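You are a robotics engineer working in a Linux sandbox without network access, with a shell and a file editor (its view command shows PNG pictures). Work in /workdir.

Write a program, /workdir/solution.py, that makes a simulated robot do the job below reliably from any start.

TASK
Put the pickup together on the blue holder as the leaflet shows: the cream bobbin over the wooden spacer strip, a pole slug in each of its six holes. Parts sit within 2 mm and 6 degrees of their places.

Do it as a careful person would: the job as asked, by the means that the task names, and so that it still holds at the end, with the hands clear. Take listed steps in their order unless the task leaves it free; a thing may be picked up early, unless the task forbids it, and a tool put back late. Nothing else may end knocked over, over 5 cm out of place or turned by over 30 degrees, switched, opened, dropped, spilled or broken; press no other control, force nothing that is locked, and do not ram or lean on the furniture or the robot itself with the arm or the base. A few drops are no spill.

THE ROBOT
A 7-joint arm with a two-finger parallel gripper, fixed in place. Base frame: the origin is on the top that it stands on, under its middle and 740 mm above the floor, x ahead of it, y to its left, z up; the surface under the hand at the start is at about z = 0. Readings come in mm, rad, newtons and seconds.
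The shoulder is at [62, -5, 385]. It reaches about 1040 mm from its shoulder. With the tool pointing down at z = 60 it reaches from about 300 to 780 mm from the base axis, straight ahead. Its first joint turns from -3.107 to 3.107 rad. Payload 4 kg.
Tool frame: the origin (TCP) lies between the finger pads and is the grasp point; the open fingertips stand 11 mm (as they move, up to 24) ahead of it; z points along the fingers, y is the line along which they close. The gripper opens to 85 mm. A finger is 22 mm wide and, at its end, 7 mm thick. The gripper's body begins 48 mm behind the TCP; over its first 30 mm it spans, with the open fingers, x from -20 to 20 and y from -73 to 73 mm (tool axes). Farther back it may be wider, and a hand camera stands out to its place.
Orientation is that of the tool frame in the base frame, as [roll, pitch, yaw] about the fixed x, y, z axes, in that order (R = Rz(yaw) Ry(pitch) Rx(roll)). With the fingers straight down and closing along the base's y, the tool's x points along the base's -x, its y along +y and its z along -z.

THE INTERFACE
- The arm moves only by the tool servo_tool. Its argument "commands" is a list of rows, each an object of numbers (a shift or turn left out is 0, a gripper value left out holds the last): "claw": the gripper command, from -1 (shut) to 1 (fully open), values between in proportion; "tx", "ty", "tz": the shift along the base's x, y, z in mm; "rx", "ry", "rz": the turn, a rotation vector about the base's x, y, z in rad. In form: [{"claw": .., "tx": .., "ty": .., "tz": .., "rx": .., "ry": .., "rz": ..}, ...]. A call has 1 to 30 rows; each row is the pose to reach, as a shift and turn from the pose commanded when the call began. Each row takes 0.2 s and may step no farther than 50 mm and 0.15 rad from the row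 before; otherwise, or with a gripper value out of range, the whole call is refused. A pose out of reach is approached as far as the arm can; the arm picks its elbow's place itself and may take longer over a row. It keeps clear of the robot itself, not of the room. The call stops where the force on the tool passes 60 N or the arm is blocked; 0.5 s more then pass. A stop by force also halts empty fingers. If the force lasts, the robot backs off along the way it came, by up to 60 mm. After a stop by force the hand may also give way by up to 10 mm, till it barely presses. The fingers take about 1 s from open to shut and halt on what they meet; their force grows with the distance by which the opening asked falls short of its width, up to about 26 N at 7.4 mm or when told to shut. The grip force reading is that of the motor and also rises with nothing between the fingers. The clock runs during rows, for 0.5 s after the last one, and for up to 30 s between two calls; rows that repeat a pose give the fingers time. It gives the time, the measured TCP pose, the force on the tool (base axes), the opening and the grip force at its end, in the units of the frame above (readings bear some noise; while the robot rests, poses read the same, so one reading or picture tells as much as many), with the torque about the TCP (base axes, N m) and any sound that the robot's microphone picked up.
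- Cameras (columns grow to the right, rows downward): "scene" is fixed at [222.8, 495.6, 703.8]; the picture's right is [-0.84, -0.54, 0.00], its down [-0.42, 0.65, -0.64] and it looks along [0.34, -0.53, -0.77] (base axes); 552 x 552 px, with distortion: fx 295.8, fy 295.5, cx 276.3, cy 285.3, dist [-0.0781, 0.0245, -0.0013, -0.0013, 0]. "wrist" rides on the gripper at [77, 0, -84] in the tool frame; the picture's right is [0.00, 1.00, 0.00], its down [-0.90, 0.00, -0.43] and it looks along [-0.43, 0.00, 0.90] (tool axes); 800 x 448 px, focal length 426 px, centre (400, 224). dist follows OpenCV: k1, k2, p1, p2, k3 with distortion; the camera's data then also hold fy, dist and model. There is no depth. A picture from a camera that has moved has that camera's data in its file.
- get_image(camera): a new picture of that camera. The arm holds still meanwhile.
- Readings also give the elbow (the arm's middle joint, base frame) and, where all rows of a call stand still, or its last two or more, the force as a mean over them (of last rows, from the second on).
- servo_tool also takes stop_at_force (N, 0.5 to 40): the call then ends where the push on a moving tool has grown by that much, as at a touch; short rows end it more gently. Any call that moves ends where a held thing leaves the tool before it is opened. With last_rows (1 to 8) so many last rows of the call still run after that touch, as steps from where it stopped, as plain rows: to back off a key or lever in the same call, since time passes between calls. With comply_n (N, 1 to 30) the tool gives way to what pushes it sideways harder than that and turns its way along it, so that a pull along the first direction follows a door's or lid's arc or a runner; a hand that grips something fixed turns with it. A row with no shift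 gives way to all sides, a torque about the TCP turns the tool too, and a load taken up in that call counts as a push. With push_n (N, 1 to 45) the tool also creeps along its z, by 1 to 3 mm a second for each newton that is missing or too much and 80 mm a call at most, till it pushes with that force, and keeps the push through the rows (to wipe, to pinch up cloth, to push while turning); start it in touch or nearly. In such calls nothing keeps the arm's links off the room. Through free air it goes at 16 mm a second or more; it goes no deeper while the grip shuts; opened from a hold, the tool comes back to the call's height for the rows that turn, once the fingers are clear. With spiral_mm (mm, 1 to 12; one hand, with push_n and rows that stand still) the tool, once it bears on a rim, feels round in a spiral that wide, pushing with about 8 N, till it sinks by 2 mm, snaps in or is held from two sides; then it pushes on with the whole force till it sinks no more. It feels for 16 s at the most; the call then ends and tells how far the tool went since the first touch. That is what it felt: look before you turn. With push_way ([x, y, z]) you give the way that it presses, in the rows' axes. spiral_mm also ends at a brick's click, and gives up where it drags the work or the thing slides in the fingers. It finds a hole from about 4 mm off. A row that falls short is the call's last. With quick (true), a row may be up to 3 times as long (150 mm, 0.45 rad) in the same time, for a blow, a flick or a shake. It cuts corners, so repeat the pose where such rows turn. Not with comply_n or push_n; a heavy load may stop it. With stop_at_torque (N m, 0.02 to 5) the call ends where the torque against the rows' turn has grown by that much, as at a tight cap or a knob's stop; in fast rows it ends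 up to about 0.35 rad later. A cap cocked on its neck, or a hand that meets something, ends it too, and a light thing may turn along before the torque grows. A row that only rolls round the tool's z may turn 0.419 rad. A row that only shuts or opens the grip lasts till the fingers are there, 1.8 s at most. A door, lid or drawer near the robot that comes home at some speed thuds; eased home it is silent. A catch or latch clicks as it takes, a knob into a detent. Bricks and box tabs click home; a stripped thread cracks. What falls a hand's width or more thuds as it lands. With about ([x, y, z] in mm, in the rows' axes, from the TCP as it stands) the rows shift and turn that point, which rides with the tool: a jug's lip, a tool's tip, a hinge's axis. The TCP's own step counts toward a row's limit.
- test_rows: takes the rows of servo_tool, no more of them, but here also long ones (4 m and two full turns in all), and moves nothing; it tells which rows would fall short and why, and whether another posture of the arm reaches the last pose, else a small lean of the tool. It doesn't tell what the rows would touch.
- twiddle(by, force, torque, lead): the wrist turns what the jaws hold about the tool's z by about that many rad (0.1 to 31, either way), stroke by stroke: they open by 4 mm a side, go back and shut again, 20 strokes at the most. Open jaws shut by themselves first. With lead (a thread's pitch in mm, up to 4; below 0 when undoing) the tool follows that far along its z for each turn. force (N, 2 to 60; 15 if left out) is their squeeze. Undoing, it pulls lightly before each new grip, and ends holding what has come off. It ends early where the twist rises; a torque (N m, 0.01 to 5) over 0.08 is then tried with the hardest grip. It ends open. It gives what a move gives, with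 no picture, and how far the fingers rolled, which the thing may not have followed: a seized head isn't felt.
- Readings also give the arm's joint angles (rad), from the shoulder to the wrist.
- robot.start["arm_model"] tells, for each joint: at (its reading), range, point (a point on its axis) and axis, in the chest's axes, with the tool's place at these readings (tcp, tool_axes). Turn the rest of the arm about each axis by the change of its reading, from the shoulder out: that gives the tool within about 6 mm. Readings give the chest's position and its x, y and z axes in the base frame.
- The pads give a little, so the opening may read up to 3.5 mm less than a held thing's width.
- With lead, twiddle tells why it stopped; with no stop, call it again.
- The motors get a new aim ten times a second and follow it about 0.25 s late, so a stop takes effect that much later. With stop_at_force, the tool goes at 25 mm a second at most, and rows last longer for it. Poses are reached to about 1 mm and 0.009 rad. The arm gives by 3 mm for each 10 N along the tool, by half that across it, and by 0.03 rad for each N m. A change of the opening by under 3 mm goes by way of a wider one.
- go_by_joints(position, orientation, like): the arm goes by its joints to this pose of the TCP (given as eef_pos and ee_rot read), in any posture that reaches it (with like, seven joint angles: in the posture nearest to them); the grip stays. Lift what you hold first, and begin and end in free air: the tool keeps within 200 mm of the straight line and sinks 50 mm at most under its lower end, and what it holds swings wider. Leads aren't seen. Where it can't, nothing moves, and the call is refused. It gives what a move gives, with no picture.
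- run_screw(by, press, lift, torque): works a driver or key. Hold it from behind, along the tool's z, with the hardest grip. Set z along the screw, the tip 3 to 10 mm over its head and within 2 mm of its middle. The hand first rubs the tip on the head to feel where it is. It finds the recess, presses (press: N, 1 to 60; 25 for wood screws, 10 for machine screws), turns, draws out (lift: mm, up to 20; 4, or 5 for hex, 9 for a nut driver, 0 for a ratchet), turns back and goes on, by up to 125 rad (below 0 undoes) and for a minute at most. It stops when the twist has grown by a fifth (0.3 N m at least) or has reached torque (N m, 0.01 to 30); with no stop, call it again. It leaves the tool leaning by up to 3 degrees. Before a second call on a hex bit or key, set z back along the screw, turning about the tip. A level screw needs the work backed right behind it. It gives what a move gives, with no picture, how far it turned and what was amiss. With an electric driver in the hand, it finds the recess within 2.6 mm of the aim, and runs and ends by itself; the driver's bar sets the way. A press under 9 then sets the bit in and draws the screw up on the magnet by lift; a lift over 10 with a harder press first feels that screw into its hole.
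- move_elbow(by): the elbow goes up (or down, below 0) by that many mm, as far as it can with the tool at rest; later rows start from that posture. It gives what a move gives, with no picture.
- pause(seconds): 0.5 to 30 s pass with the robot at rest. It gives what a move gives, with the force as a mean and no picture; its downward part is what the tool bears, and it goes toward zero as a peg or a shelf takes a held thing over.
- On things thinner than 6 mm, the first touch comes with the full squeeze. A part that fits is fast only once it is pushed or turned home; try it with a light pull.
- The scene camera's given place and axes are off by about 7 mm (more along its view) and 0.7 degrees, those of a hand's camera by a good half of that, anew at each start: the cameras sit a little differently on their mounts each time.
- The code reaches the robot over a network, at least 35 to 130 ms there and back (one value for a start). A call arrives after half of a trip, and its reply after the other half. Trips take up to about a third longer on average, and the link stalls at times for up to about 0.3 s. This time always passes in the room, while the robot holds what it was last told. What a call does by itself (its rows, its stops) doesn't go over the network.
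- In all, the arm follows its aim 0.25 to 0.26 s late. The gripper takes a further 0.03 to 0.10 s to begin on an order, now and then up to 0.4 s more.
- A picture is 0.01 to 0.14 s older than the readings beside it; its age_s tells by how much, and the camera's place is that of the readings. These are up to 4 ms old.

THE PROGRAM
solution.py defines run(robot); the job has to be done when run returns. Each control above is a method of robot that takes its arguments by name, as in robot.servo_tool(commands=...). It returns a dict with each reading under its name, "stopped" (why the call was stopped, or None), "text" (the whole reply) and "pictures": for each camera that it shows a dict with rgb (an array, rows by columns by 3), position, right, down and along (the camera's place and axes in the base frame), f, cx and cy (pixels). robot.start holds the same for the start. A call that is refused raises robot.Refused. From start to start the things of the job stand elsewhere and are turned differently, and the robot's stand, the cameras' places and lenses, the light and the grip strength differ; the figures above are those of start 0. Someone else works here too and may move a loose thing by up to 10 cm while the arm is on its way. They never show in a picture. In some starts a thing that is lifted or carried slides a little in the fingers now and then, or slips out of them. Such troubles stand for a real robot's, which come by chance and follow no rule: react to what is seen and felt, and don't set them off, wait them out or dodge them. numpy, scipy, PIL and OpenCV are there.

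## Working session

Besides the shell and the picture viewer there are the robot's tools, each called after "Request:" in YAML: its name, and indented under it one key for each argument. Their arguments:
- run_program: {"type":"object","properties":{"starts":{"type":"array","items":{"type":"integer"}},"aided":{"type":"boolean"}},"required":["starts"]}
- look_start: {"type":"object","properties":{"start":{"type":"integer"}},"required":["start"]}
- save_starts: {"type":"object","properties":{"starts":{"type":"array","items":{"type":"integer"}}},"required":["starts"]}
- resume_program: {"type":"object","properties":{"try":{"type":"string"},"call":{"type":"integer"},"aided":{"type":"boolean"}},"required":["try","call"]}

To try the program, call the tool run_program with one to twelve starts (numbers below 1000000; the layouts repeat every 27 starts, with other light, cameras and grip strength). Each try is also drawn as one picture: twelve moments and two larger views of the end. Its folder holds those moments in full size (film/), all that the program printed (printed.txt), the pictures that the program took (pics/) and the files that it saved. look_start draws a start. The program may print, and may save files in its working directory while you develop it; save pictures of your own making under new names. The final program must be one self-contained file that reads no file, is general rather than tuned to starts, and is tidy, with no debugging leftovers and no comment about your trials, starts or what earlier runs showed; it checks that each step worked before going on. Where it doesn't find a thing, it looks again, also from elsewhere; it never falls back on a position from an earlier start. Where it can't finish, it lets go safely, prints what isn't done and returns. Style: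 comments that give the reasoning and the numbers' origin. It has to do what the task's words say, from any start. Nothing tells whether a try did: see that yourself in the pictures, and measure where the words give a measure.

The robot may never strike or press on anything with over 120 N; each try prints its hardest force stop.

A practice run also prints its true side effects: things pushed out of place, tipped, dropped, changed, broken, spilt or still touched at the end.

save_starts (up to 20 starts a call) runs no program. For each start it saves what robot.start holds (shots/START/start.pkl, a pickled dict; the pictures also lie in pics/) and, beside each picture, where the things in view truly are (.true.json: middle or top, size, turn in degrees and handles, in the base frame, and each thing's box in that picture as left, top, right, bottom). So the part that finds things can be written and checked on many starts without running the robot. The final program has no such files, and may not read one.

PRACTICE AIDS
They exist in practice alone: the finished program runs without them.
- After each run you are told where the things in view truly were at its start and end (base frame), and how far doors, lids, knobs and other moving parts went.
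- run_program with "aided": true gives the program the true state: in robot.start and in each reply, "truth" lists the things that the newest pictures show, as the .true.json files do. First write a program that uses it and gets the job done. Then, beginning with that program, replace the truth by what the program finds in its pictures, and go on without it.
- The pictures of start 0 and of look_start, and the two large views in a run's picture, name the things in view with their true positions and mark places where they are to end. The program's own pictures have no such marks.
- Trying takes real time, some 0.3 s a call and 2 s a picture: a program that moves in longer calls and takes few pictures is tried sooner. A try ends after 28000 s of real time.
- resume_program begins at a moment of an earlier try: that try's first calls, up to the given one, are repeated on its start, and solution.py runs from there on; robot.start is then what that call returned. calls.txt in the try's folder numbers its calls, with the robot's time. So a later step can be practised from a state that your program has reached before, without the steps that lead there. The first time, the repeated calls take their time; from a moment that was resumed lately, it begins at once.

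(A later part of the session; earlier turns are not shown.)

```bash
cd /workdir; cat src/l_job.py
```

```text
# ---------------------------------------------------------------------------------------------
# The job.
# ---------------------------------------------------------------------------------------------

# Where to aim beside a seat, try by try, along the tool's x and y. A part goes in from 0.7 mm
# off; the fingers centre it in y, so that x is the less sure.
PECKS = ((0, 0), (0, 0), (0.7, 0), (-0.7, 0), (0, 0.7), (0, -0.7), (1.4, 0), (-1.4, 0))


class Job:
    def __init__(self, robot):
        self.scene = robot.start["pictures"]["scene"]
        self.bench = Bench(robot)
        self.hand = self.bench.hand
        self.terrain = None
        self.parts = []
        self.ghosts = []       # what looked like a part from afar, but not from close by
        self.failed = []       # tool poses from which a part couldn't be taken
        self.carried = None    # the part in the fingers
        self.held = None       # its pose in the tool's frame
        self.lost = None       # where a part has gone missing
        self.searches = 0      # of the whole bench, in vain

    # ----- looking -----

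    def explore(self):
        bench = self.bench
        bench.holder = find_holder(bench, self.scene)
        bench.tall += [(BACK, bench.holder), (ANY_EASEL, bench.holder)]
        views = measure_holder(bench) + survey(bench)
        calibrate_on_holder(bench, views, (3, 2, 1.5, 1.5))
        self.terrain = Terrain(bench.holder, views)
        bench.tall[-1] = self.terrain.easel() or bench.tall[-1]
        for kind in (BASEPLATE, BLACK, WHITE, SPACER, MAGNET, SLUG):
            self.take_stock(kind, views)

    def take_stock(self, kind, views):
        """Lists the missing parts of a kind that the views seem to show, and gives them."""
        missing = (6 if kind is SLUG else 1) - sum(part.kind is kind for part in self.parts)
        known = self.parts + [ghost for ghost in self.ghosts if ghost.kind is kind]
        if missing <= 0:
            return []
        found = (find_slugs(self.terrain, views, known)[:missing] if kind is SLUG
                 else list(filter(None, [find_part(self.terrain, kind, views, known)])))
        self.parts += found
        return found

    def around(self, part):
        return self.terrain.around(part.pose, [p for p in self.parts if p is not part])

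    def open_hand(self, width=OPEN):
        """Sets the empty fingers to a width, high enough for their tips to touch nothing."""
        hand = self.hand
        if abs(hand.width - width) > 1.5:
            tips = self.bench.fingertips(hand.pose, width)[:, 2].min()
            rise = CRUISE - min(tips, self.bench.lowest(hand.pose))
            if rise > 3:
                self.bench.travel(shifted(hand.pose, rise * UP), 0)
            hand.grip(width)

    def close_views(self, part):
        """Pictures of a part from above, and aslant from both of its long sides."""
        self.open_hand()
        along = yaw_and_tilt(self.hand.pose)[0]
        if part.kind is not SLUG:
            along = heading(part.pose) + np.pi * (np.cos(heading(part.pose) - along) < 0)
        views = [self.bench.look_at(part.middle, 175, slanted(along + direction, slant))
                 for direction, slant in ((1.1, 0.5), (0, 0.1), (-1.1, 0.5))]
        return [view for view in views if view]

    def track(self, base, views, others=()):
        """Measures the part that the next one goes on: the pickup has play on its pins."""
        seated = [part for part in self.parts if part.seated]
        others = [*others, *(part.solid for part in seated if part is not base)]
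        shape, spread = base.kind.shape, [0.7, 0.7, 0.02, 2e-4, 2e-4, 0.01]
        score, now = best_fit(shape, [base.pose], views, (6, 4, 3, 2, 1.5, 1.5), others, spread)[0]
        if score < 0.5:
            starts = [now] + [base.pose @ pose([x, y, 0]) for x in (-1, 0, 1) for y in (-1, 0, 1)]
            score, now = best_fit(shape, starts, views, (3, 2, 1.5, 1.5), others, spread)[0]
        print(f"  base {score:.2f}", f6(offset(base.pose, now)))  # DEV
        if score < 0.2:
            raise Setback(f"the {base.kind.name} isn't seen where it was")
        before = base.pose
        for part in {base, *seated, *(p for p in self.parts if p.kind is SLUG and p.placed)}:
            part.pose = nudge(now, offset(before, part.pose))
        self.terrain.build_ground(self.parts)

    def locate(self, part, base):
        """Measures a part from close by. If it isn't there, it is struck off the list."""
        views = self.close_views(part)
        if np.linalg.norm((part.middle - base.middle)[:2]) < 40:
            self.track(base, views, [part.solid])
        refit = refit_slug if part.kind is SLUG else refit_part
        found = refit(self.terrain, part, views, self.around(part))
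        print(f"  refit {part.kind.name} {part.score:.2f}>{found.score:.2f} moved",  # DEV
              offset(part.pose, found.pose)[:3].round(1), f"lean {np.degrees(lean(found.pose)):.1f}", dev_true(self, found))  # DEV
        if len(views) < 2 or found.score < part.kind.least * (1 - 0.1 * self.searches):
            self.parts.remove(part)
            return False
        part.pose, part.score = found.pose, found.score
        self.terrain.carve(views, part.middle, 75)
        return True

    def search(self, kind, base, views):
        """Looks for missing parts in new pictures; gives the first that close ones bear out."""
        self.terrain.carve(views, base.middle, 700)
        for _ in range(3):
            found = self.take_stock(kind, views)
            print("  search", len(views), [(p.middle.round(), round(p.score, 2)) for p in found])  # DEV
            if not found:
                break
            if self.locate(found[0], base):
                return found[0]
            self.ghosts.append(found[0])
            self.parts = [part for part in self.parts if part not in found]
        return None

    def fetch(self, kind, base, last):
        """A loose part of the kind, newly measured: the one last handled, if it is there."""
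        bench = self.bench
        while True:
            if self.lost is not None:
                place, self.lost = self.lost * [1, 1, 0], None
                self.open_hand()
                part = self.search(kind, base, look_round(bench, place, 70))
                if part:
                    return part
            loose = [part for part in self.parts if part.kind is kind and not part.seated]
            if not loose:
                break
            part = max(loose, key=lambda p: (p is last) + p.score - 0.3 * p.lies - 0.4 * p.troubles)
            if self.locate(part, base):
                return part
            self.lost = part.middle
        self.open_hand()
        for wide in (False, True):
            part = self.search(kind, base, survey(bench, wide, self.searches))
            if part:
                return part
        self.ghosts.clear()
        self.searches += 1
        raise Setback("it wasn't found")

    # ----- handling -----

    def steer(self, T, rounds):
        """Brings the tool over T, as the camera's data tell its place; tells of a touch.

        Each call ends with its own scatter of 0.25 mm, so that the misses are averaged rather
        than chased. The arm ignores very short moves; each correction goes with a step down.
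        """
        hand = self.hand
        for count in range(1, rounds + 1):
            if count > 1:
                hand.look()
            if hand.feel([*(T[:2, 3] - hand.pose[:2, 3]) / count, -1], 2):
                return True
        return False

    def sighted(self, part, plan, reaches):
        """Corrects the plan by a picture from between the fingers; tells how well it matches."""
        view = self.hand.look()
        upright = np.abs(part.pose[2, :3]) > 0.7
        spread = np.r_[np.where(upright, 0.05, 0.7), np.where(upright, 0.003, 0.001)]
        score, T = best_fit(part.kind.shape, [part.pose], [view], reaches, self.around(part),
                            spread)[0]
        shift = (apply(T, part.kind.middle) - part.middle) * [1, 1, 0] * (score > 0.3)
        part.pose, plan.tool = shifted(part.pose, shift), shifted(plan.tool, shift)
        print(f"  sighted {score:.2f}", (shift @ plan.tool[:3, :3]).round(2), "tool off", offset(plan.tool, view.tool)[:3].round(2))  # DEV
        return score

    def pick(self, part, plan):
        hand = self.hand
        self.open_hand(plan.opening)
        # The way down lies between the pads, and starts with the tips over the part.
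        line = plan.tool[:3, 1]
        out = unit(UP - line[2] * line)
        top = apply(part.pose, part.kind.shape.skin)[:, 2].max()
        clear = (top + 7 - self.bench.fingertips(plan.tool, plan.opening)[:, 2].min()) / out[2]
        self.bench.travel(shifted(plan.tool, clear * out))
        self.failed.append(plan.tool)
        if self.sighted(part, plan, (3, 2, 1.5, 1.5)) < 0.4 * part.kind.least:
            raise Setback("it isn't under the fingers")
        # To get under the middle of a lying slug, the pads go down till they touch the ground.
        # So they do by a thin part that leans, whose edges' heights are less sure.
        deeper = 2 * (part.lies or part.kind.size[2] < 5 and part.tilt > 0.03)
        if not self.steer(shifted(plan.tool, (clear - 1) * out), 2):
            hand.feel((plan.tool[2, 3] - deeper - hand.pose[2, 3]) / out[2] * out, 2)
        self.sighted(part, plan, (2, 1.5))
        if (hand.pose[:3, 3] - plan.tool[:3, 3]) @ out > 1.5:
            hand.go(shifted(hand.pose, clear * out), 15)
            raise Setback("the fingers met something beside it")
        # The fingers bring the part to their middle.
        self.carried, self.held = part, inv(hand.pose) @ plan.tool @ plan.held
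        self.held[1, 3] = plan.held[1, 3]
        hand.grip(0)
        print(f"  shut {hand.width:.1f}", hand.reply["wrist_force"])  # DEV
        self.terrain.clear(part)
        hand.go(shifted(hand.pose, (clear + 5) * out), 10)
        print(f"  grip {hand.width:.1f} for {plan.width:.1f}")  # DEV
        if not self.holding(plan):
            self.carried = part if hand.width > 0.6 else None
            raise Setback("the fingers didn't get it")
        self.failed.pop()
        part.troubles, part.placed = 0, False

    def holding(self, plan):
        """The pads give, so that the opening may read up to 3.5 mm less than the part's width."""
        return max(plan.width - 4.5, 0.6) < self.hand.width < plan.width + 3

    def in_hand(self, view):
        """Measures where the part is between the fingers. It may have slid down in them."""
        shape, T = self.carried.kind.shape, view.tool @ self.held
        if self.carried.kind is SLUG:
            # It mirrors its surroundings too much for more; a slide along it does no harm.
            score, found = best_fit(shape, [T], [view], (2, 1.5), (),
                                    [0.15, 0.15, 0.05, 0.005, 0.005, 0.002])[0]
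            better = 0  # DEV
            slid = found  # DEV
        else:
            spread = [0.7, 0.7, 0.2, 0.005, 0.005, 0.03]
            score, found = best_fit(shape, [T], [view], (4, 3, 2, 1.5, 1.5), (), spread)[0]
            spread[2:5] = 0.7, 0.03, 0.03
            starts = [shifted(T, -down * UP) for down in (0, 1.5, 3, 4.5, 6, 8)]
            better, slid = best_fit(shape, starts, [view], (4, 3, 2, 1.5, 1.5), (), spread)[0]
            if better > score + 0.1:
                found = slid
        print(f"  in hand {score:.2f}", f6(offset(T, found)), f"| {better:.2f}", f6(offset(T, slid)), dev_true(self, Part(self.carried.kind, found, 0), view.tool))  # DEV
        self.held = inv(view.tool) @ found

    def aim(self, plan, base):
        """The tool's pose for the goal, from one picture of the part and of what it goes on."""
        if not self.holding(plan):
            raise Setback("it slipped out of the fingers")
        view = self.hand.look()
        self.in_hand(view)
        if plan.goal.seat:
            before = base.pose
            self.track(base, [view], [(self.carried.kind.shape, view.tool @ self.held)])
            plan.goal.pose = nudge(base.pose, offset(before, plan.goal.pose))
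        return plan.goal.pose @ inv(self.held)

    def carry(self, T):
        """Takes the tool to T, with the part that it holds as high as the fingers would go."""
        hand = self.hand
        hanging = apply(hand.pose @ self.held, self.carried.kind.shape.skin)[:, 2].min()
        self.bench.travel(T, CRUISE + max(self.bench.lowest(hand.pose) - hanging, 0))

    def put(self, plan, base):
        """Carries the part to the plan's goal and lets go of it there."""
        hand, goal, kind = self.hand, plan.goal, self.carried.kind
        entry = kind.entry if goal.seat else plan.lift
        self.carry(shifted(goal.pose @ inv(self.held), (entry + 13) * UP))
        T = self.aim(plan, base)
        for peck in PECKS:
            hand.go(shifted(T, (entry + 6) * UP), 10)
            T = self.aim(plan, base) @ pose([*peck, 0])
            # Down till the part meets its seat, or the fingers its neighbours.
            if not (goal.seat and self.steer(T, 3)):
                hand.feel((T[2, 3] + plan.lift - 1.8 - hand.pose[2, 3]) * UP)
            hand.look()
            high = hand.pose[2, 3] - T[2, 3]
            print("  put", peck, (hand.pose[:3, 3] - T[:3, 3]).round(2), hand.stopped is not None, f"lift {plan.lift:.1f}", hand.reply["wrist_force"])  # DEV
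            if high < kind.drop + 0.3 or not goal.seat:
                self.carried.pose = (goal.pose if goal.seat else
                                     shifted(hand.pose @ self.held, -high * UP))
                self.carried.placed = goal.seat
                if goal.seat and kind is SLUG:
                    self.centre()
                return self.let_go()
            # A touch higher up than anything stands shows that the part has slid down.
            if high > entry + 1:
                self.held = inv(hand.pose) @ shifted(hand.pose @ self.held, (entry - high) * UP)
                T = shifted(T, (high - entry) * UP)
            hand.feel(3 * UP, 3, 20)
        raise Setback("it didn't go in")

    def centre(self):
        """Draws the pickup to the middle of its play, by the slug that is held in its hole.

        The holes in baseplate, bobbin and round the slug add up to 1.5 mm of play each way, and
        every slug that goes in pushes the pickup a little farther off.
        """
        holder = self.bench.holder
        x, y, _ = apply(inv(holder) @ self.hand.pose @ self.held, SLUG.middle)
        astray = np.array([min(x - HOLE_XS, key=abs), y - PIN_Y])
        print("  centre", astray.round(2))  # DEV
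        if np.linalg.norm(astray) > 0.5:
            self.hand.feel(holder[:3, :2] @ -astray)
            print("  centred", (apply(inv(holder) @ self.hand.pose @ self.held, SLUG.middle)[:2] - [x, y] + astray).round(2), self.hand.stopped is not None)  # DEV

    def let_go(self):
        hand, line = self.hand, self.hand.pose[:3, 1]
        hand.grip(hand.width + RELEASE)
        self.carried = None
        hand.go(shifted(hand.pose, 25 * unit(UP - line[2] * line)), 8)

    def drag(self, planner, shift, flush=-np.inf):
        """Presses lightly on a part's top with the shut fingers, and draws it along.

        If they get down to the flush height, the part is left where it is; tells whether so.
        """
        hand, T = self.hand, planner.press(shift)
        print("  drag", shift.round(1), T is not None)  # DEV
        if T is None:
            raise Setback("the fingers have no room at it")
        self.open_hand(0)
        self.bench.travel(shifted(T, 7 * UP))
        touched = hand.feel(-20 * UP)
        height = self.bench.fingertips(hand.look().tool)[:, 2].min()
        print(f"  felt {height - flush:.2f}")  # DEV
        if touched and height > flush:
            hand.rub(shift)
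            planner.part.pose, planner.part.drawn = shifted(planner.part.pose, 0.8 * shift), shift
        hand.go(shifted(hand.pose, 25 * UP), 10)
        return touched and height <= flush

    def recover(self, plan):
        """After a setback: puts back what is still in the fingers, and gets them clear."""
        hand, part = self.hand, self.carried
        if part and hand.width > 0.6:
            with suppress(Setback):
                self.carry(shifted(plan.tool, 12 * UP))
        if part and hand.width > 0.6:
            hand.feel((BOARD_TOP - hand.pose[2, 3]) * UP, 2, 4)
            part.pose = hand.pose @ self.held
            self.failed.append(plan.tool)
        elif part:
            self.parts.remove(part)
            self.lost = hand.pose[:3, 3]
        if part:
            self.let_go()
        self.rise()

    def rise(self):
        """Takes the hand straight up to the height at which it touches nothing."""
        hand = self.hand
        for _ in range(2):
            lack = CRUISE - self.bench.lowest(hand.pose)
            if lack > 3:
                hand.go(shifted(hand.pose, lack * UP), 20)

    # ----- the steps -----

    def fit_in(self, kind, base, seat):
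        """Gets a part of a kind into a seat, which is given in the frame of the part under it."""
        part, plan, coaxed, misfits, self.searches = None, None, 0, 0, 0
        unsure = False
        for _ in range(20):
            try:
                print(f"== {kind.name} call {self.hand.robot.calls} t {self.hand.reply['clock']:.0f}")  # DEV
                part = unsure and self.in_seat(kind, base, seat) or self.fetch(kind, base, part)
                goal, unsure = base.pose @ seat, False
                miss = self.miss(part, goal)
                planner = Planner(self.bench, self.terrain, part, self.parts, self.failed)
                sits = self.sits(part, miss)
                if not sits and coaxed < 3 and self.all_but_in(part, miss):
                    coaxed += 1
                    if not self.coax(planner, goal, miss):
                        continue
                elif not sits:
                    part.troubles += 1
                    plan = self.plan_for(planner, goal, misfits)
                    if plan:
                        self.pick(part, plan)
                        misfits += plan.goal.seat
                        self.put(plan, base)
                        coaxed = 0
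                    continue
                # It rests on level faces, which tells its height better than the pictures do.
                part.pose, part.seated = goal @ pose([*miss[:2], 0], rot_z(miss[5])), True
                part.home = base.home @ seat
                self.terrain.build_ground(self.parts)
                return part
            except Setback as setback:
                print(f"{kind.name}: {setback}")
                self.recover(plan)
                unsure = kind is SLUG or part not in self.parts
                if part in self.parts and part.troubles > 2 and part.score < kind.least + 0.1:
                    self.parts.remove(part)
                    self.ghosts.append(part)
                if self.searches == 3:
                    break
        raise Setback(f"the {kind.name} couldn't be put in")

    def in_seat(self, kind, base, seat):
        """The part that is in a seat, or None. One that slipped may have fallen in by itself."""
        part = Part(kind, base.pose @ seat, 0)
        part.placed = True
        self.parts.append(part)
        if not self.locate(part, base):
            return None
        self.parts = [other for other in self.parts
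                      if other is part or np.linalg.norm(other.middle - part.middle) > 3
                      or other.kind is not kind]
        self.lost = None
        return part

    def plan_for(self, planner, goal, misfits):
        """How to take a part to its seat or a stopover. If it is hemmed in, it is drawn clear."""
        part, kind = planner.part, planner.part.kind
        # A lying slug is stood up first, since its place in the pads' corners is unsure. Any part
        # that leans is laid flat first, once it has failed to go in.
        spins = np.arange(4 if kind is SLUG else 1) * np.pi / 2
        doubt = 4.0 * misfits * (part.tilt > 0.1)
        seats = [Goal(goal @ pose(turn=rot_z(spin)) @ turn, kind.drop, doubt, True)
                 for turn in kind.turns for spin in spins]
        plan = planner.stand_up() if part.lies else planner.plan(seats + planner.stopovers())
        if plan is None:
            # Drawn along on the pickup, it would take the other parts with it.
            if self.terrain.read(self.terrain.ground, part.middle) > BOARD_TOP + 20:
                raise Setback("the fingers have no room at it")
            self.drag(planner, planner.way_out())
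        if plan: print(f"  plan cost {plan.cost:.2f} goal {plan.goal.cost} w {plan.width:.1f} open {plan.opening:.1f} tip", apply(inv(plan.held), [0, 0, tip_ahead(plan.width)]).round(1), f"lift {plan.lift:.1f} lean {np.degrees(np.arccos(min(1, -plan.tool[2, 2]))):.0f}")  # DEV
        return plan

    def miss(self, part, goal):
        """The step from a seat to the part, whichever way round it lies."""
        T = min((part.pose @ turn for turn in part.kind.turns),
                key=lambda T: lean(T) if part.kind is SLUG else np.linalg.norm(offset(goal, T)[3:]))
        if part.kind is SLUG:
            T = pose(T[:3, 3], swing(UP, T[:3, 2]) @ goal[:3, :3])
        if np.linalg.norm(offset(goal, T)[:3]) < 30: print("  miss", f6(offset(goal, T)))  # DEV
        return offset(goal, T)

    def sits(self, part, miss):
        """Whether the pictures show a part in its seat, within the task's 2 mm and 6 degrees.

        The dark magnet's height reads up to 2.5 mm too high, so that it has to be felt. The
        spacer's roll reads up to 0.09 rad where there is none.
        """
        roll = 0.17 if part.kind is SPACER else 0.07
        return (part.kind is not MAGNET and np.hypot(*miss[:2]) < 1.8 and -2.5 < miss[2] < 1.5
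                and (np.abs(miss[3:]) < [roll, 0.03, 0.07]).all())

    def all_but_in(self, part, miss):
        """Whether a push could seat a part. The magnet can slide along its slot."""
        along = 25 if part.kind is MAGNET else 4
        return np.hypot(miss[0] / along, miss[1] / 4) < 1 and miss[2] < 10 and abs(miss[5]) < 0.15

    def coax(self, planner, goal, miss):
        """Draws a part toward its seat, away from the end or side that is up.

        Tells whether it was the magnet, and already flush with the keeper bar and the spacer.
        """
        astray = miss[:2] + [-20 * miss[4], 3 * miss[3]]
        # Whatever the pictures say, it can't be lower than its seat.
        planner.part.pose = shifted(planner.part.pose, max(-miss[2], 0) * UP)
        flush = -np.inf
        if planner.part.kind is MAGNET and np.hypot(*miss[:2]) < 2.5:
            flush = goal[2, 3] + MAGNET.size[2] + 0.8
        # The pads give by about 1 mm before the part follows.
        return self.drag(planner, goal[:3, :2] @ -(astray + unit(astray)), flush)

    def build(self):
        """The leaflet's steps in their order."""
        self.explore()
        print([(p.kind.name, round(float(p.score), 2)) for p in self.parts])  # DEV
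        holder = Part(HOLDER_KIND, self.bench.holder, 1)
        plate = self.fit_in(BASEPLATE, holder, pose([0, 0, HOLDER_TOP]))
        spacer = self.fit_in(SPACER, plate, pose([0, PIN_Y, PLATE_TOP]))
        slot = (offset(plate.pose, spacer.pose)[1] - PIN_Y - 0.1) / 2
        self.fit_in(MAGNET, plate, pose([0, slot, PLATE_TOP]))
        self.fit_in(BLACK, plate, pose([0, -PIN_Y, PLATE_TOP + 4]))
        cream = self.fit_in(WHITE, plate, pose([0, PIN_Y, PLATE_TOP + 4]))
        slugs = {}
        for _ in range(2):
            todo = [x for x in HOLE_XS if x not in slugs or not slugs[x].seated]
            for x in todo:
                slugs[x] = self.fit_in(SLUG, cream, pose([x, 0, 0]))
            if todo:
                self.inspect(cream)

    def inspect(self, cream):
        """A last look at the whole, in case a later step has undone an earlier one."""
        views = self.close_views(cream)
        self.track(cream, views)
        for part in self.parts:
            if not part.seated or part.kind in (SPACER, MAGNET):   # these two are covered now
                continue
            others = [other.solid for other in self.parts if other.seated and other is not part]
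            if part.kind is SLUG:
                part.seated = filled(views, part.pose)
            else:
                score, T = best_fit(part.kind.shape, [part.pose, part.home], views, (4, 3, 2, 1.5),
                                    others)[0]
                part.seated = score > 0.3 and self.sits(part, offset(part.home, T))
                print(f"  last {part.kind.name} {score:.2f}", f6(offset(part.pose, T)), f6(offset(self.bench.holder, T)))  # DEV

    def left_to_do(self):
        """The names of the parts that aren't known to be in their seats."""
        names = [kind.name for kind in (BASEPLATE, SPACER, MAGNET, BLACK, WHITE, *[SLUG] * 6)]
        for part in self.parts:
            if part.seated:
                names.remove(part.kind.name)
        return names

    def leave(self):
        """Sets down what the fingers may still hold, and takes the open hand clear."""
        if self.carried:
            self.hand.feel((BOARD_TOP - self.hand.pose[2, 3]) * UP, 2, 4)
            self.let_go()
        self.rise()
        self.open_hand()


def run(robot):
    job = Job(robot)
    try:
        job.build()
    except Setback as setback:
        print(f"Stopped: {setback}.")
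    with suppress(Setback):
        job.leave()
    names = job.left_to_do()
    print("Not in place: " + ", ".join(names) + "." if names else "The pickup is put together.")
```

```bash
cd /workdir; cat src/g_bench.py src/h_holder.py src/i_terrain.py
```

```text
# ---------------------------------------------------------------------------------------------
# The workplace, and moves that keep clear of it.
# ---------------------------------------------------------------------------------------------

# Spheres round the hand and the wrist, outlined from the scene camera: tool's x, y, z, radius.
BODY = np.array([(0, 50, -50, 26), (0, -50, -50, 26), (81, 0, -97, 28), (0, 0, -110, 45),
                 (-50, 0, -105, 28), (56, 30, -150, 25), (56, -30, -150, 25), (0, 0, -180, 48),
                 (0, 0, -260, 50), (0, 0, -320, 55)], float)
STAND = Shape().box((-125, 125), (-115, 230), (0, 105))   # the plate that the arm stands on
# The leaflet leans back by 150 mm over its height. Before its foot is seen, it may be anywhere
# off the board's left end.
EASEL = Shape().prism([(-3, 0), (165, 0), (165, 270), (140, 270)], -450, 2)
ANY_EASEL = Shape().box((-720, -225), (-125, 125), (-10, 262))
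BACK = Shape().box((-900, 900), (520, 1500), (-10, 1500))   # two more easels, and the wall
CRUISE = 62.0   # over the tallest things about: the guitar (45 mm), the finished pickup (53 mm)
HIGH = 310.0    # over the easels, which are 265 mm tall


class Views:
    """The tool's turns and the places in the picture from which a view is chosen."""

    turns = np.repeat([0, 0.3, -0.3, 0.7, -0.7, 1.2, -1.2, 1.8, -1.8, 2.5, -2.5, np.pi], 33)
    tilts = np.tile([(0, 0)] + [(size * np.cos(k * np.pi / 4), size * np.sin(k * np.pi / 4))
                                for size in (0.12, 0.25, 0.38, 0.52) for k in range(8)], (12, 1))
    axes = np.array([tool_turn(turn, tilt) for turn, tilt in zip(turns, tilts)])
    # Pixels from the middle; the upper part of the picture is the one the fingers leave free.
    pixels = np.array([(u, v) for u in range(-210, 211, 70) for v in (-100, -40, 20)])


class Bench:
    """What is known of the workplace, and the ways to move and look about in it."""

    def __init__(self, robot):
        self.hand = Hand(robot)
        self.holder = None
        self.tall = [(STAND, np.eye(4))]

    def fingertips(self, T, width=None):
        width = self.hand.width if width is None else width
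        return apply(T, [(x, s * (width / 2 + 7), tip_ahead(width)) for x in (-11, 11)
                         for s in (1, -1)])

    def lowest(self, T):
        return min(self.fingertips(T)[:, 2].min(), (apply(T, BODY[:, :3])[:, 2] - BODY[:, 3]).min())

    def room(self, T, width=None):
        """The gap between the hand at T and the tall things."""
        points = np.vstack([apply(T, BODY[:, :3]), self.fingertips(T, width)])
        radii = np.r_[BODY[:, 3], np.full(4, 6)]
        return min((shape.distance(apply(inv(place), points)) - radii).min()
                   for shape, place in self.tall)

    def route(self, T, floor, laps):
        """The rows of the shortest way to T that crosses over the floor height, or None."""
        here = self.hand.pose
        least = min(12, self.room(here) - 1, self.room(T) - 1)
        detours = [[]]
        if self.holder is not None:
            over = apply(self.holder, [40, 40, 130])
            detours += [[pose(over, end[:3, :3]) for end in (here, T)]]
        for height in (floor, floor + 60, HIGH):
            for detour in detours:
                stops = [shifted(stop, max(0, height - self.lowest(stop)) * UP)
                         for stop in (here, *detour, T)]
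                stops, poses = [here, *stops, T], []
                for k, (A, B) in enumerate(zip(stops, stops[1:])):
                    turning = k == len(stops) // 2 - 1
                    if np.abs(A - B).max() > 0.01 or turning and laps:
                        poses += way(A, B, laps=laps * turning)
                if all(self.room(P) >= least and reachable(P, 1) for P in poses):
                    return poses
        return None

    def travel(self, T, floor=CRUISE):
        """Goes to T through free air, turning the way round that the last joint allows."""
        hand, limit = self.hand, np.pi + 0.2   # the elbow makes up for a little
        for attempt in range(4):
            spin = hand.spin_at(T)
            poses = self.route(T, floor, -int(np.sign(spin)) * (abs(spin) > limit))
            if poses is None:
                raise Setback("there is no free way")
            if not poses or hand.follow(poses):
                return
            if hand.stopped:
                raise Setback(hand.stopped)
            if abs(hand.joints[6]) > 3 and limit > 3:
                limit = 3
            elif attempt < 2:
                self.untwist()
        raise Setback("the arm can't get there")

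    def untwist(self):
        """The wrist swings wide as it flips back, so that this is done high over the holder."""
        place = self.hand.pose[:3, 3] if self.holder is None else self.holder[:3, 3]
        T = pose([*place[:2], HIGH + 50], tool_turn(yaw_and_tilt(self.hand.pose)[0]))
        poses = self.route(T, CRUISE, 0)
        if poses is not None and (not poses or self.hand.follow(poses)):
            self.hand.untwist()

    def look_at(self, point, far, sight, yaw=None, pixel=None, floor=CRUISE):
        """Takes a picture of a point, as nearly as may be along the wanted line of sight.

        yaw and pixel: the tool's yaw and the point's place in the picture, where they matter.
        """
        hand = self.hand
        firm = yaw is not None
        axes = rot_z(yaw if firm else yaw_and_tilt(hand.pose)[0]) @ Views.axes
        rays = unit(np.c_[Views.pixels, np.full(len(Views.pixels), 426)])
        sights = np.einsum("aij,bj->abi", axes, rays @ CAMERA[:3, :3].T)
        aside = np.linalg.norm(Views.pixels - (pixel or (0, -40)), axis=1)
        cost = (3 * np.arccos(np.clip(sights @ unit(sight), -1, 1))
                + (np.abs(Views.turns) * (0.6 if firm else 0.25)
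                   + 1.2 * np.linalg.norm(Views.tilts, axis=1))[:, None]
                + aside / (60 if pixel else 700))
        farther = np.array([0, 25, 60, 110])
        cost = cost[..., None] + farther / 90
        tried = 0
        for index in np.argsort(cost, axis=None)[:4000]:
            a, b, c = np.unravel_index(index, cost.shape)
            T = pose(point - sights[a, b] * (far + farther[c]) - axes[a] @ CAMERA[:3, 3], axes[a])
            if (abs(spin_of(T)) < 2.7 and self.lowest(T) > floor - 8 and reachable(T)
                    and self.room(T) > 15):
                try:
                    self.travel(T, min(floor, self.lowest(T)))
                    return hand.look()
                except Setback:
                    tried += 1
                    if tried == 3:
                        break
        return None

    def yaw_for(self, point, spin):
        """The tool's yaw over a point, for an angle of the last joint."""
        return spin + np.arctan2(point[1], point[0] - SHOULDER[0]) - np.pi


def slanted(direction, angle):
    """A line of sight that leans from straight down toward a compass direction."""
    return np.array([np.sin(angle) * np.cos(direction), np.sin(angle) * np.sin(direction),
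                     -np.cos(angle)])


# ---------------------------------------------------------------------------------------------
# Finding the holder, and calibrating the hand camera on it.
# ---------------------------------------------------------------------------------------------

def blobs(mask, least):
    """The pixels (column, row) of each connected patch of a mask that has at least so many."""
    labels, _ = ndimage.label(mask)
    for label, box in enumerate(ndimage.find_objects(labels), 1):
        rows, columns = np.nonzero(labels[box] == label)
        if len(rows) >= least:
            yield np.c_[columns + box[1].start, rows + box[0].start]


def on_level(eye, rays, z):
    """Where rays from an eye meet the height z."""
    return eye + rays * ((z - eye[2]) / np.minimum(rays[..., 2:], -0.05))


def bluish(rgb, glare=False):
    """Blue paint; unlike the teal guitar, it has less green than blue. Glare bleaches it to grey,
    while wood keeps under 0.8 of blue to its red."""
    red, green, blue = np.moveaxis(cv2.blur(rgb.astype(np.float32), (3, 3)) + 5, 2, 0)
    if glare:
        return (blue > 0.92 * red) & (blue > 0.96 * green)
    return (blue > 1.12 * red) & (blue > 1.04 * green)


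def frame_of(points):
    """Middle, length, width and direction of the least rectangle round points, from above."""
    middle, (a, b), angle = cv2.minAreaRect(points[:, :2].astype(np.float32))
    return np.array(middle), max(a, b), min(a, b), np.radians(angle + 90 * (b > a))


def blue_places(picture):
    """Where the scene camera shows blue on the bench, the likeliest for the holder first."""
    axes = np.array([picture["right"], picture["down"], picture["along"]], float)
    places = []
    for pixels in (*blobs(bluish(picture["rgb"]), 60), *blobs(bluish(picture["rgb"], True), 60)):
        local = np.c_[(pixels - [picture["cx"], picture["cy"]]) / picture["f"],
                      np.ones(len(pixels))]
        points = on_level(np.array(picture["position"], float), unit(local @ axes), 20)
        middle, length, width, _ = frame_of(points)
        new = all(np.linalg.norm(middle - place[:2]) > 60 for _, place in places)
        ahead = middle[0] > 200 and np.linalg.norm(middle) < 750
        if new and ahead and 60 < length < 150 and 35 < width < 95:
            places.append((abs(length - 112) + abs(width - 60), np.r_[middle, 20]))
    return [place for _, place in sorted(places, key=lambda p: p[0])]


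def holder_in(view):
    """The holder's pose if a picture shows it, with the brown rack on its +x side."""
    eye, best = view.camera[:3, 3], (0.3, None)
    for pixels in (*blobs(bluish(view.rgb), 600), *blobs(bluish(view.rgb, True), 600)):
        middle, length, width, angle = frame_of(on_level(eye, view.rays(pixels), 20))
        if not (95 < length < 140 and 50 < width < 90):
            continue
        for turn in (angle, angle + np.pi):
            T = fit(HOLDER, pose([*middle, BOARD_TOP], rot_z(turn)), [view], (10, 8, 6, 4, 3, 2),
                    spread=[20, 20, 3, 0.005, 0.005, 0.2])
            rack, _ = view.project(apply(T, [(x, y, 4) for x in (95, 120, 160, 185)
                                             for y in (-65, -35, -5)]))
            board, _ = view.project(apply(T, [(-x, -y, 0) for x in (75, 95, 140, 185)
                                              for y in (-40, 0, 45)]))
            if min(view.inside(rack).sum(), view.inside(board).sum()) < 4:
                continue
            rack, board = (np.median(sample(view.image, p[view.inside(p)]), 0)
                           for p in (rack, board))
            # The rack is brown: much darker than the board, and unlike the fingers not grey.
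            if rack[1] < 0.75 * board[1] and rack[0] > 1.1 * rack[2]:
                best = max(best, (match(HOLDER, T, [view]), T), key=lambda b: b[0])
    return best[1]


def find_holder(bench, scene):
    """Looks from high up at whatever is blue, and round the place where the hand began.

    The walls aren't known yet, so that the hand goes nowhere else. Turning the camera over a
    place shows all within 400 mm of it.
    """
    hand = bench.hand
    places = blue_places(scene)[:2] + [hand.pose[:3, 3] * [1, 1, 0]]
    for spins in ((1.5, 0.3), (-0.9, -2.1, 2.4)):
        for place in places:
            for spin in spins:
                yaw = bench.yaw_for(place, spin * np.sign(hand.robot.start["joint angles"][6]))
                view = bench.look_at(place, 440, slanted(yaw, 0.15), yaw, (0, -40), HIGH)
                T = holder_in(view) if view else None
                if T is not None:
                    return pose([*T[:2, 3], BOARD_TOP], rot_z(heading(T)))
    raise Setback("the blue holder was not found")


def calibrate_on_holder(bench, views, reaches):
    # The holder stands level, and its height is known from the touch.
    bench.holder = calibrate(bench.hand, HOLDER, bench.holder, views, reaches,
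                             [20, 20, 0.02, 1e-4, 1e-4, 0.1])


def measure_holder(bench):
    """Pictures from all round, near and far, tell the mount's error; a touch tells the height."""
    hand, side = bench.hand, np.sign(bench.hand.joints[6])
    top, views = apply(bench.holder, [0, 0, HOLDER_TOP]), []
    for spin, far, slant, pixel in ((2.3, 300, 0.1, (-210, -100)), (1.4, 185, 0.0, (140, -40)),
                                    (0.5, 200, 0.6, (-140, -40)), (-0.5, 300, 0.1, (210, -100)),
                                    (-1.4, 185, 0.0, (-140, -40)), (-2.3, 190, 0.55, (70, -40))):
        yaw = bench.yaw_for(top, side * spin)
        views += filter(None, [bench.look_at(top, far, slanted(yaw, slant), yaw, pixel)])
    calibrate_on_holder(bench, views, (24, 20, 16, 12, 8, 6, 4, 3, 2, 2))
    hand.grip(0)
    yaw = min((heading(bench.holder) + k * np.pi / 2 for k in range(4)),
              key=lambda y: abs(wrap(y - bench.yaw_for(top, -side * 1.7))))
    bench.travel(pose(apply(bench.holder, [0, 0, HOLDER_TOP + tip_ahead(0) + 8]), tool_turn(yaw)))
    if not hand.feel(-16 * UP):
        raise Setback("the holder's top was not felt")
    views.append(hand.look())
    bench.holder[2, 3] = hand.pose[2, 3] - tip_ahead(0) - HOLDER_TOP
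    hand.go(shifted(hand.pose, 40 * UP))
    views.append(hand.look())
    hand.grip(OPEN)
    calibrate_on_holder(bench, views, (6, 4, 3, 2, 2, 1.5, 1.5))
    return views


def survey(bench, wide=False, aside=0):
    """Pictures of the board and a hand's width round it, each place from several sides.

    aside (0, 1 or 2) gives other standpoints, and with them other glare and other shadows.
    """
    side, views = np.sign(bench.hand.joints[6]), []
    lanes = ((145, 1.7, 1), (35, 0, -1), (-75, -1.7, 1))
    xs = (-205, -110, -15, 80, 175, 270)
    if wide:
        lanes = ((240, 1.7, 1), (135, 0.6, -1), (30, -0.6, 1), (-75, -1.7, -1))
        xs = (-250, -160, -65, 30, 125, 220, 320)
    for y, spin, sense in lanes:
        for x in xs[::sense]:
            point = apply(bench.holder, [x + 30 * aside, y, 0])
            yaw = bench.yaw_for(point, side * (spin + (0, 0.6, -0.6)[aside]))
            views.append(bench.look_at(point, 245 - 20 * aside, slanted(yaw, 0.15), yaw, (0, -40)))
    return [view for view in views if view]


def look_round(bench, place, radius):
    """Pictures of a place and of what is within a radius of it and a little more."""
    start = yaw_and_tilt(bench.hand.pose)[0]
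    views = [bench.look_at(place + rot_z(start + k * np.pi / 3) @ [radius, 0, 0], 240,
                           slanted(start, 0.15)) for k in range(6)]
    return [view for view in views if view]


# ---------------------------------------------------------------------------------------------
# A height map of the bench, in the holder's frame, for the fingers to find their way down.
# ---------------------------------------------------------------------------------------------

FRONT_EDGE = -134.0   # of the bench, in the holder's y; beyond it the pictures show the floor


def tints(image):
    """Red over green, green over blue, and green, as logarithms: shade leaves the first two."""
    red, green, blue = np.moveaxis(np.log(image + 0.03), -1, 0)
    return np.stack([red - green, green - blue, green], -1)


def within(values, low, high, soft):
    """1 between low and high, falling to 0 at soft beyond them."""
    return np.clip(1 + np.minimum(values - low, high - values) / soft, 0, 1)


def gather(views, image_of, points):
    """Sums images of the views at points; gives the sums and how many views show each point."""
    total, seen = np.zeros((2, *points.shape[:-1]), np.float32)
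    for view in views:
        pixels, shown = view.shows(points)
        if shown.any():
            total[shown] += sample(image_of(view), pixels[shown])
            seen += shown
    return total, seen


class Terrain:
    """Knows the board by its model, and other things by where no bare bench is to be seen."""

    CORNER, SIZE = np.array([-340, -200]), (520, 760)   # cells of 1 mm: rows along y, columns x
    LEVELS = np.array([1.5, 4, 7, 10, 14, 18, 23, 30, 38, 46])

    def __init__(self, holder, views):
        self.holder = holder
        self.ground, self.clutter = np.zeros((2, *self.SIZE), np.float32)
        rows, columns = np.mgrid[:self.SIZE[0]:2, :self.SIZE[1]:2]
        self.grid = apply(holder, np.dstack([columns, rows, 0 * rows]) + [*self.CORNER, 0])
        self.build_ground([])
        self.on_bench = rows + self.CORNER[1] > FRONT_EDGE
        # Most of the board is bare, so that the median there is the tint of wood in this light.
        board = apply(holder, [(x, y, 0) for x in range(-200, 80, 10) for y in range(-85, 90, 10)])
        seen = [(view, view.project(board)[0]) for view in views]
        self.wood = np.median(np.vstack([tints(sample(view.image, pixels[view.inside(pixels)]))
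                                         for view, pixels in seen]), 0)
        self.carve(views, holder[:3, 3], 600)

    def build_ground(self, parts):
        """The ground is what is fixed: bench, board, holder and the parts seated on it."""
        self.ground[:] = 0
        for solid in [(BOARD, self.holder), (HOLDER, self.holder)] + [
                part.solid for part in parts if part.seated]:
            self.stamp(self.ground, *solid)
        self.grid[..., 2] = self.ground[::2, ::2]

    def gap_under(self, shape, T):
        """How far a level thing's underside is over the ground that would bear it."""
        points = apply(T, shape.skin)
        points = points[points[:, 2] < points[:, 2].min() + 0.5]
        return points[:, 2].min() - np.percentile(self.read(self.ground, points), 90)

    def cells(self, points):
        return apply(inv(self.holder), points)[..., :2] - self.CORNER

    def read(self, heights, points):
        return sample(heights, self.cells(points))

    def outline(self, points, grow=0.0):
        """The cells under the convex hull of points."""
        mask = np.zeros(self.SIZE, np.uint8)
        hull = cv2.convexHull(np.round(16 * self.cells(points)).astype(np.int32))
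        cv2.fillConvexPoly(mask, hull, 1, shift=4)
        if grow:
            cv2.polylines(mask, [hull], True, 1, int(2 * grow), shift=4)
        return mask > 0

    def stamp(self, heights, shape, T):
        for corners in shape.prisms:
            corners = apply(T, corners)
            under = self.outline(corners)
            heights[under] = np.maximum(heights[under], corners[:, 2].max())

    def tinted(self, view):
        """The picture's tints, as they differ from the wood's."""
        return tints(cv2.GaussianBlur(view.image, (0, 0), 0.8)) - self.wood.astype(np.float32)

    def over_bench(self, view, columns=None, rows=None):
        """False for the pixels (of all, if none are given) that look past the bench's edge."""
        edge = apply(self.holder, [(x, FRONT_EDGE + 1, -BOARD_TOP) for x in (100, 0)])
        normal = np.cross(*(edge - view.eye)) @ view.camera[:3, :3]
        if columns is None:
            rows, columns = np.ogrid[:view.size[1], :view.size[0]]
        return (normal[0] * (columns - view.centre[0]) + normal[1] * (rows - view.centre[1])
                + normal[2] * view.f > 0)

    def around(self, T, parts):
        """The things that may hide something at T."""
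        return [(BOARD, self.holder), (HOLDER, self.holder)] + [
            part.solid for part in parts if np.linalg.norm(part.middle - T[:3, 3]) < 90]

    def bare(self, view):
        """For each pixel, from 0 to 1, how surely it shows wood, the flat mailer or the floor."""
        if view.bare is None:
            red, yellow, light = np.moveaxis(self.tinted(view), 2, 0)
            # Where the red channel is near its limit, it tells too little red.
            red = np.where(view.image[..., 0] > 0.9, np.maximum(red, 0), red)
            wood = (within(red, -0.04, 0.1, 0.03) * within(yellow, -0.06, 0.16, 0.04)
                    * within(light, -0.9, 1, 0.2))
            mailer = within(red, -0.7, -0.48, 0.06) * within(yellow, -0.06, 0.05, 0.03)
            view.bare = np.max([wood, mailer, ~self.over_bench(view)], 0).astype(np.float32)
        return view.bare

    def carve(self, views, middle, radius):
        """A point in the air is free if some picture shows bare ground behind it.

        A thing stands on the ground, so that its height is that of the lowest free point.
        """
        # The rack and the holder are not of wood, and only parts lie on them.
        todo = ((np.linalg.norm(self.grid[..., :2] - middle[:2], axis=2) < radius)
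                & (self.grid[..., 2] < self.holder[2, 3] + 1) & self.on_bench)
        heights = np.full(todo.shape, np.nan, np.float32)
        for level in self.LEVELS:
            air = self.grid[todo] + level * UP
            free, seen = gather(views, self.bare, air)
            free = free > np.minimum(1.2, 0.35 * seen)
            if level == self.LEVELS[0]:
                heights[todo] = np.where(free, 0, np.where(seen >= 2, air[:, 2], np.nan))
                todo[todo] = ~free & (seen >= 2)
            else:
                heights[todo] = air[:, 2]
                todo[todo] = ~free
        heights = np.where(np.isnan(heights), self.clutter[::2, ::2], heights)
        # Shiny things mirror the wood here and there, which leaves holes in them.
        self.clutter = ndimage.grey_closing(heights, 3).repeat(2, 0).repeat(2, 1)

    def clear(self, part):
        """Forgets what was seen where a part lay."""
        self.clutter[self.outline(apply(part.pose, part.kind.shape.skin), 2.5)] = 0

    def easel(self):
        """The leaflet's easel as a shape and its pose, from its white foot; None if not seen."""
        # It reaches in from the map's left, before the guitar. Parts that touch it are narrower
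        # than the opening, and its print leaves holes.
        labels, _ = ndimage.label(ndimage.binary_opening(self.clutter[:300, :135] > 0,
                                                         np.ones((41, 21))))
        rows, columns = np.nonzero(np.isin(labels, labels[:, 15]) & (labels > 0))
        if len(rows) < 2000:
            return None
        corner = self.CORNER + [columns.max(), rows.min()]
        return EASEL, self.holder @ pose([*corner, -BOARD_TOP], np.roll(np.eye(3), 1, 0))
```

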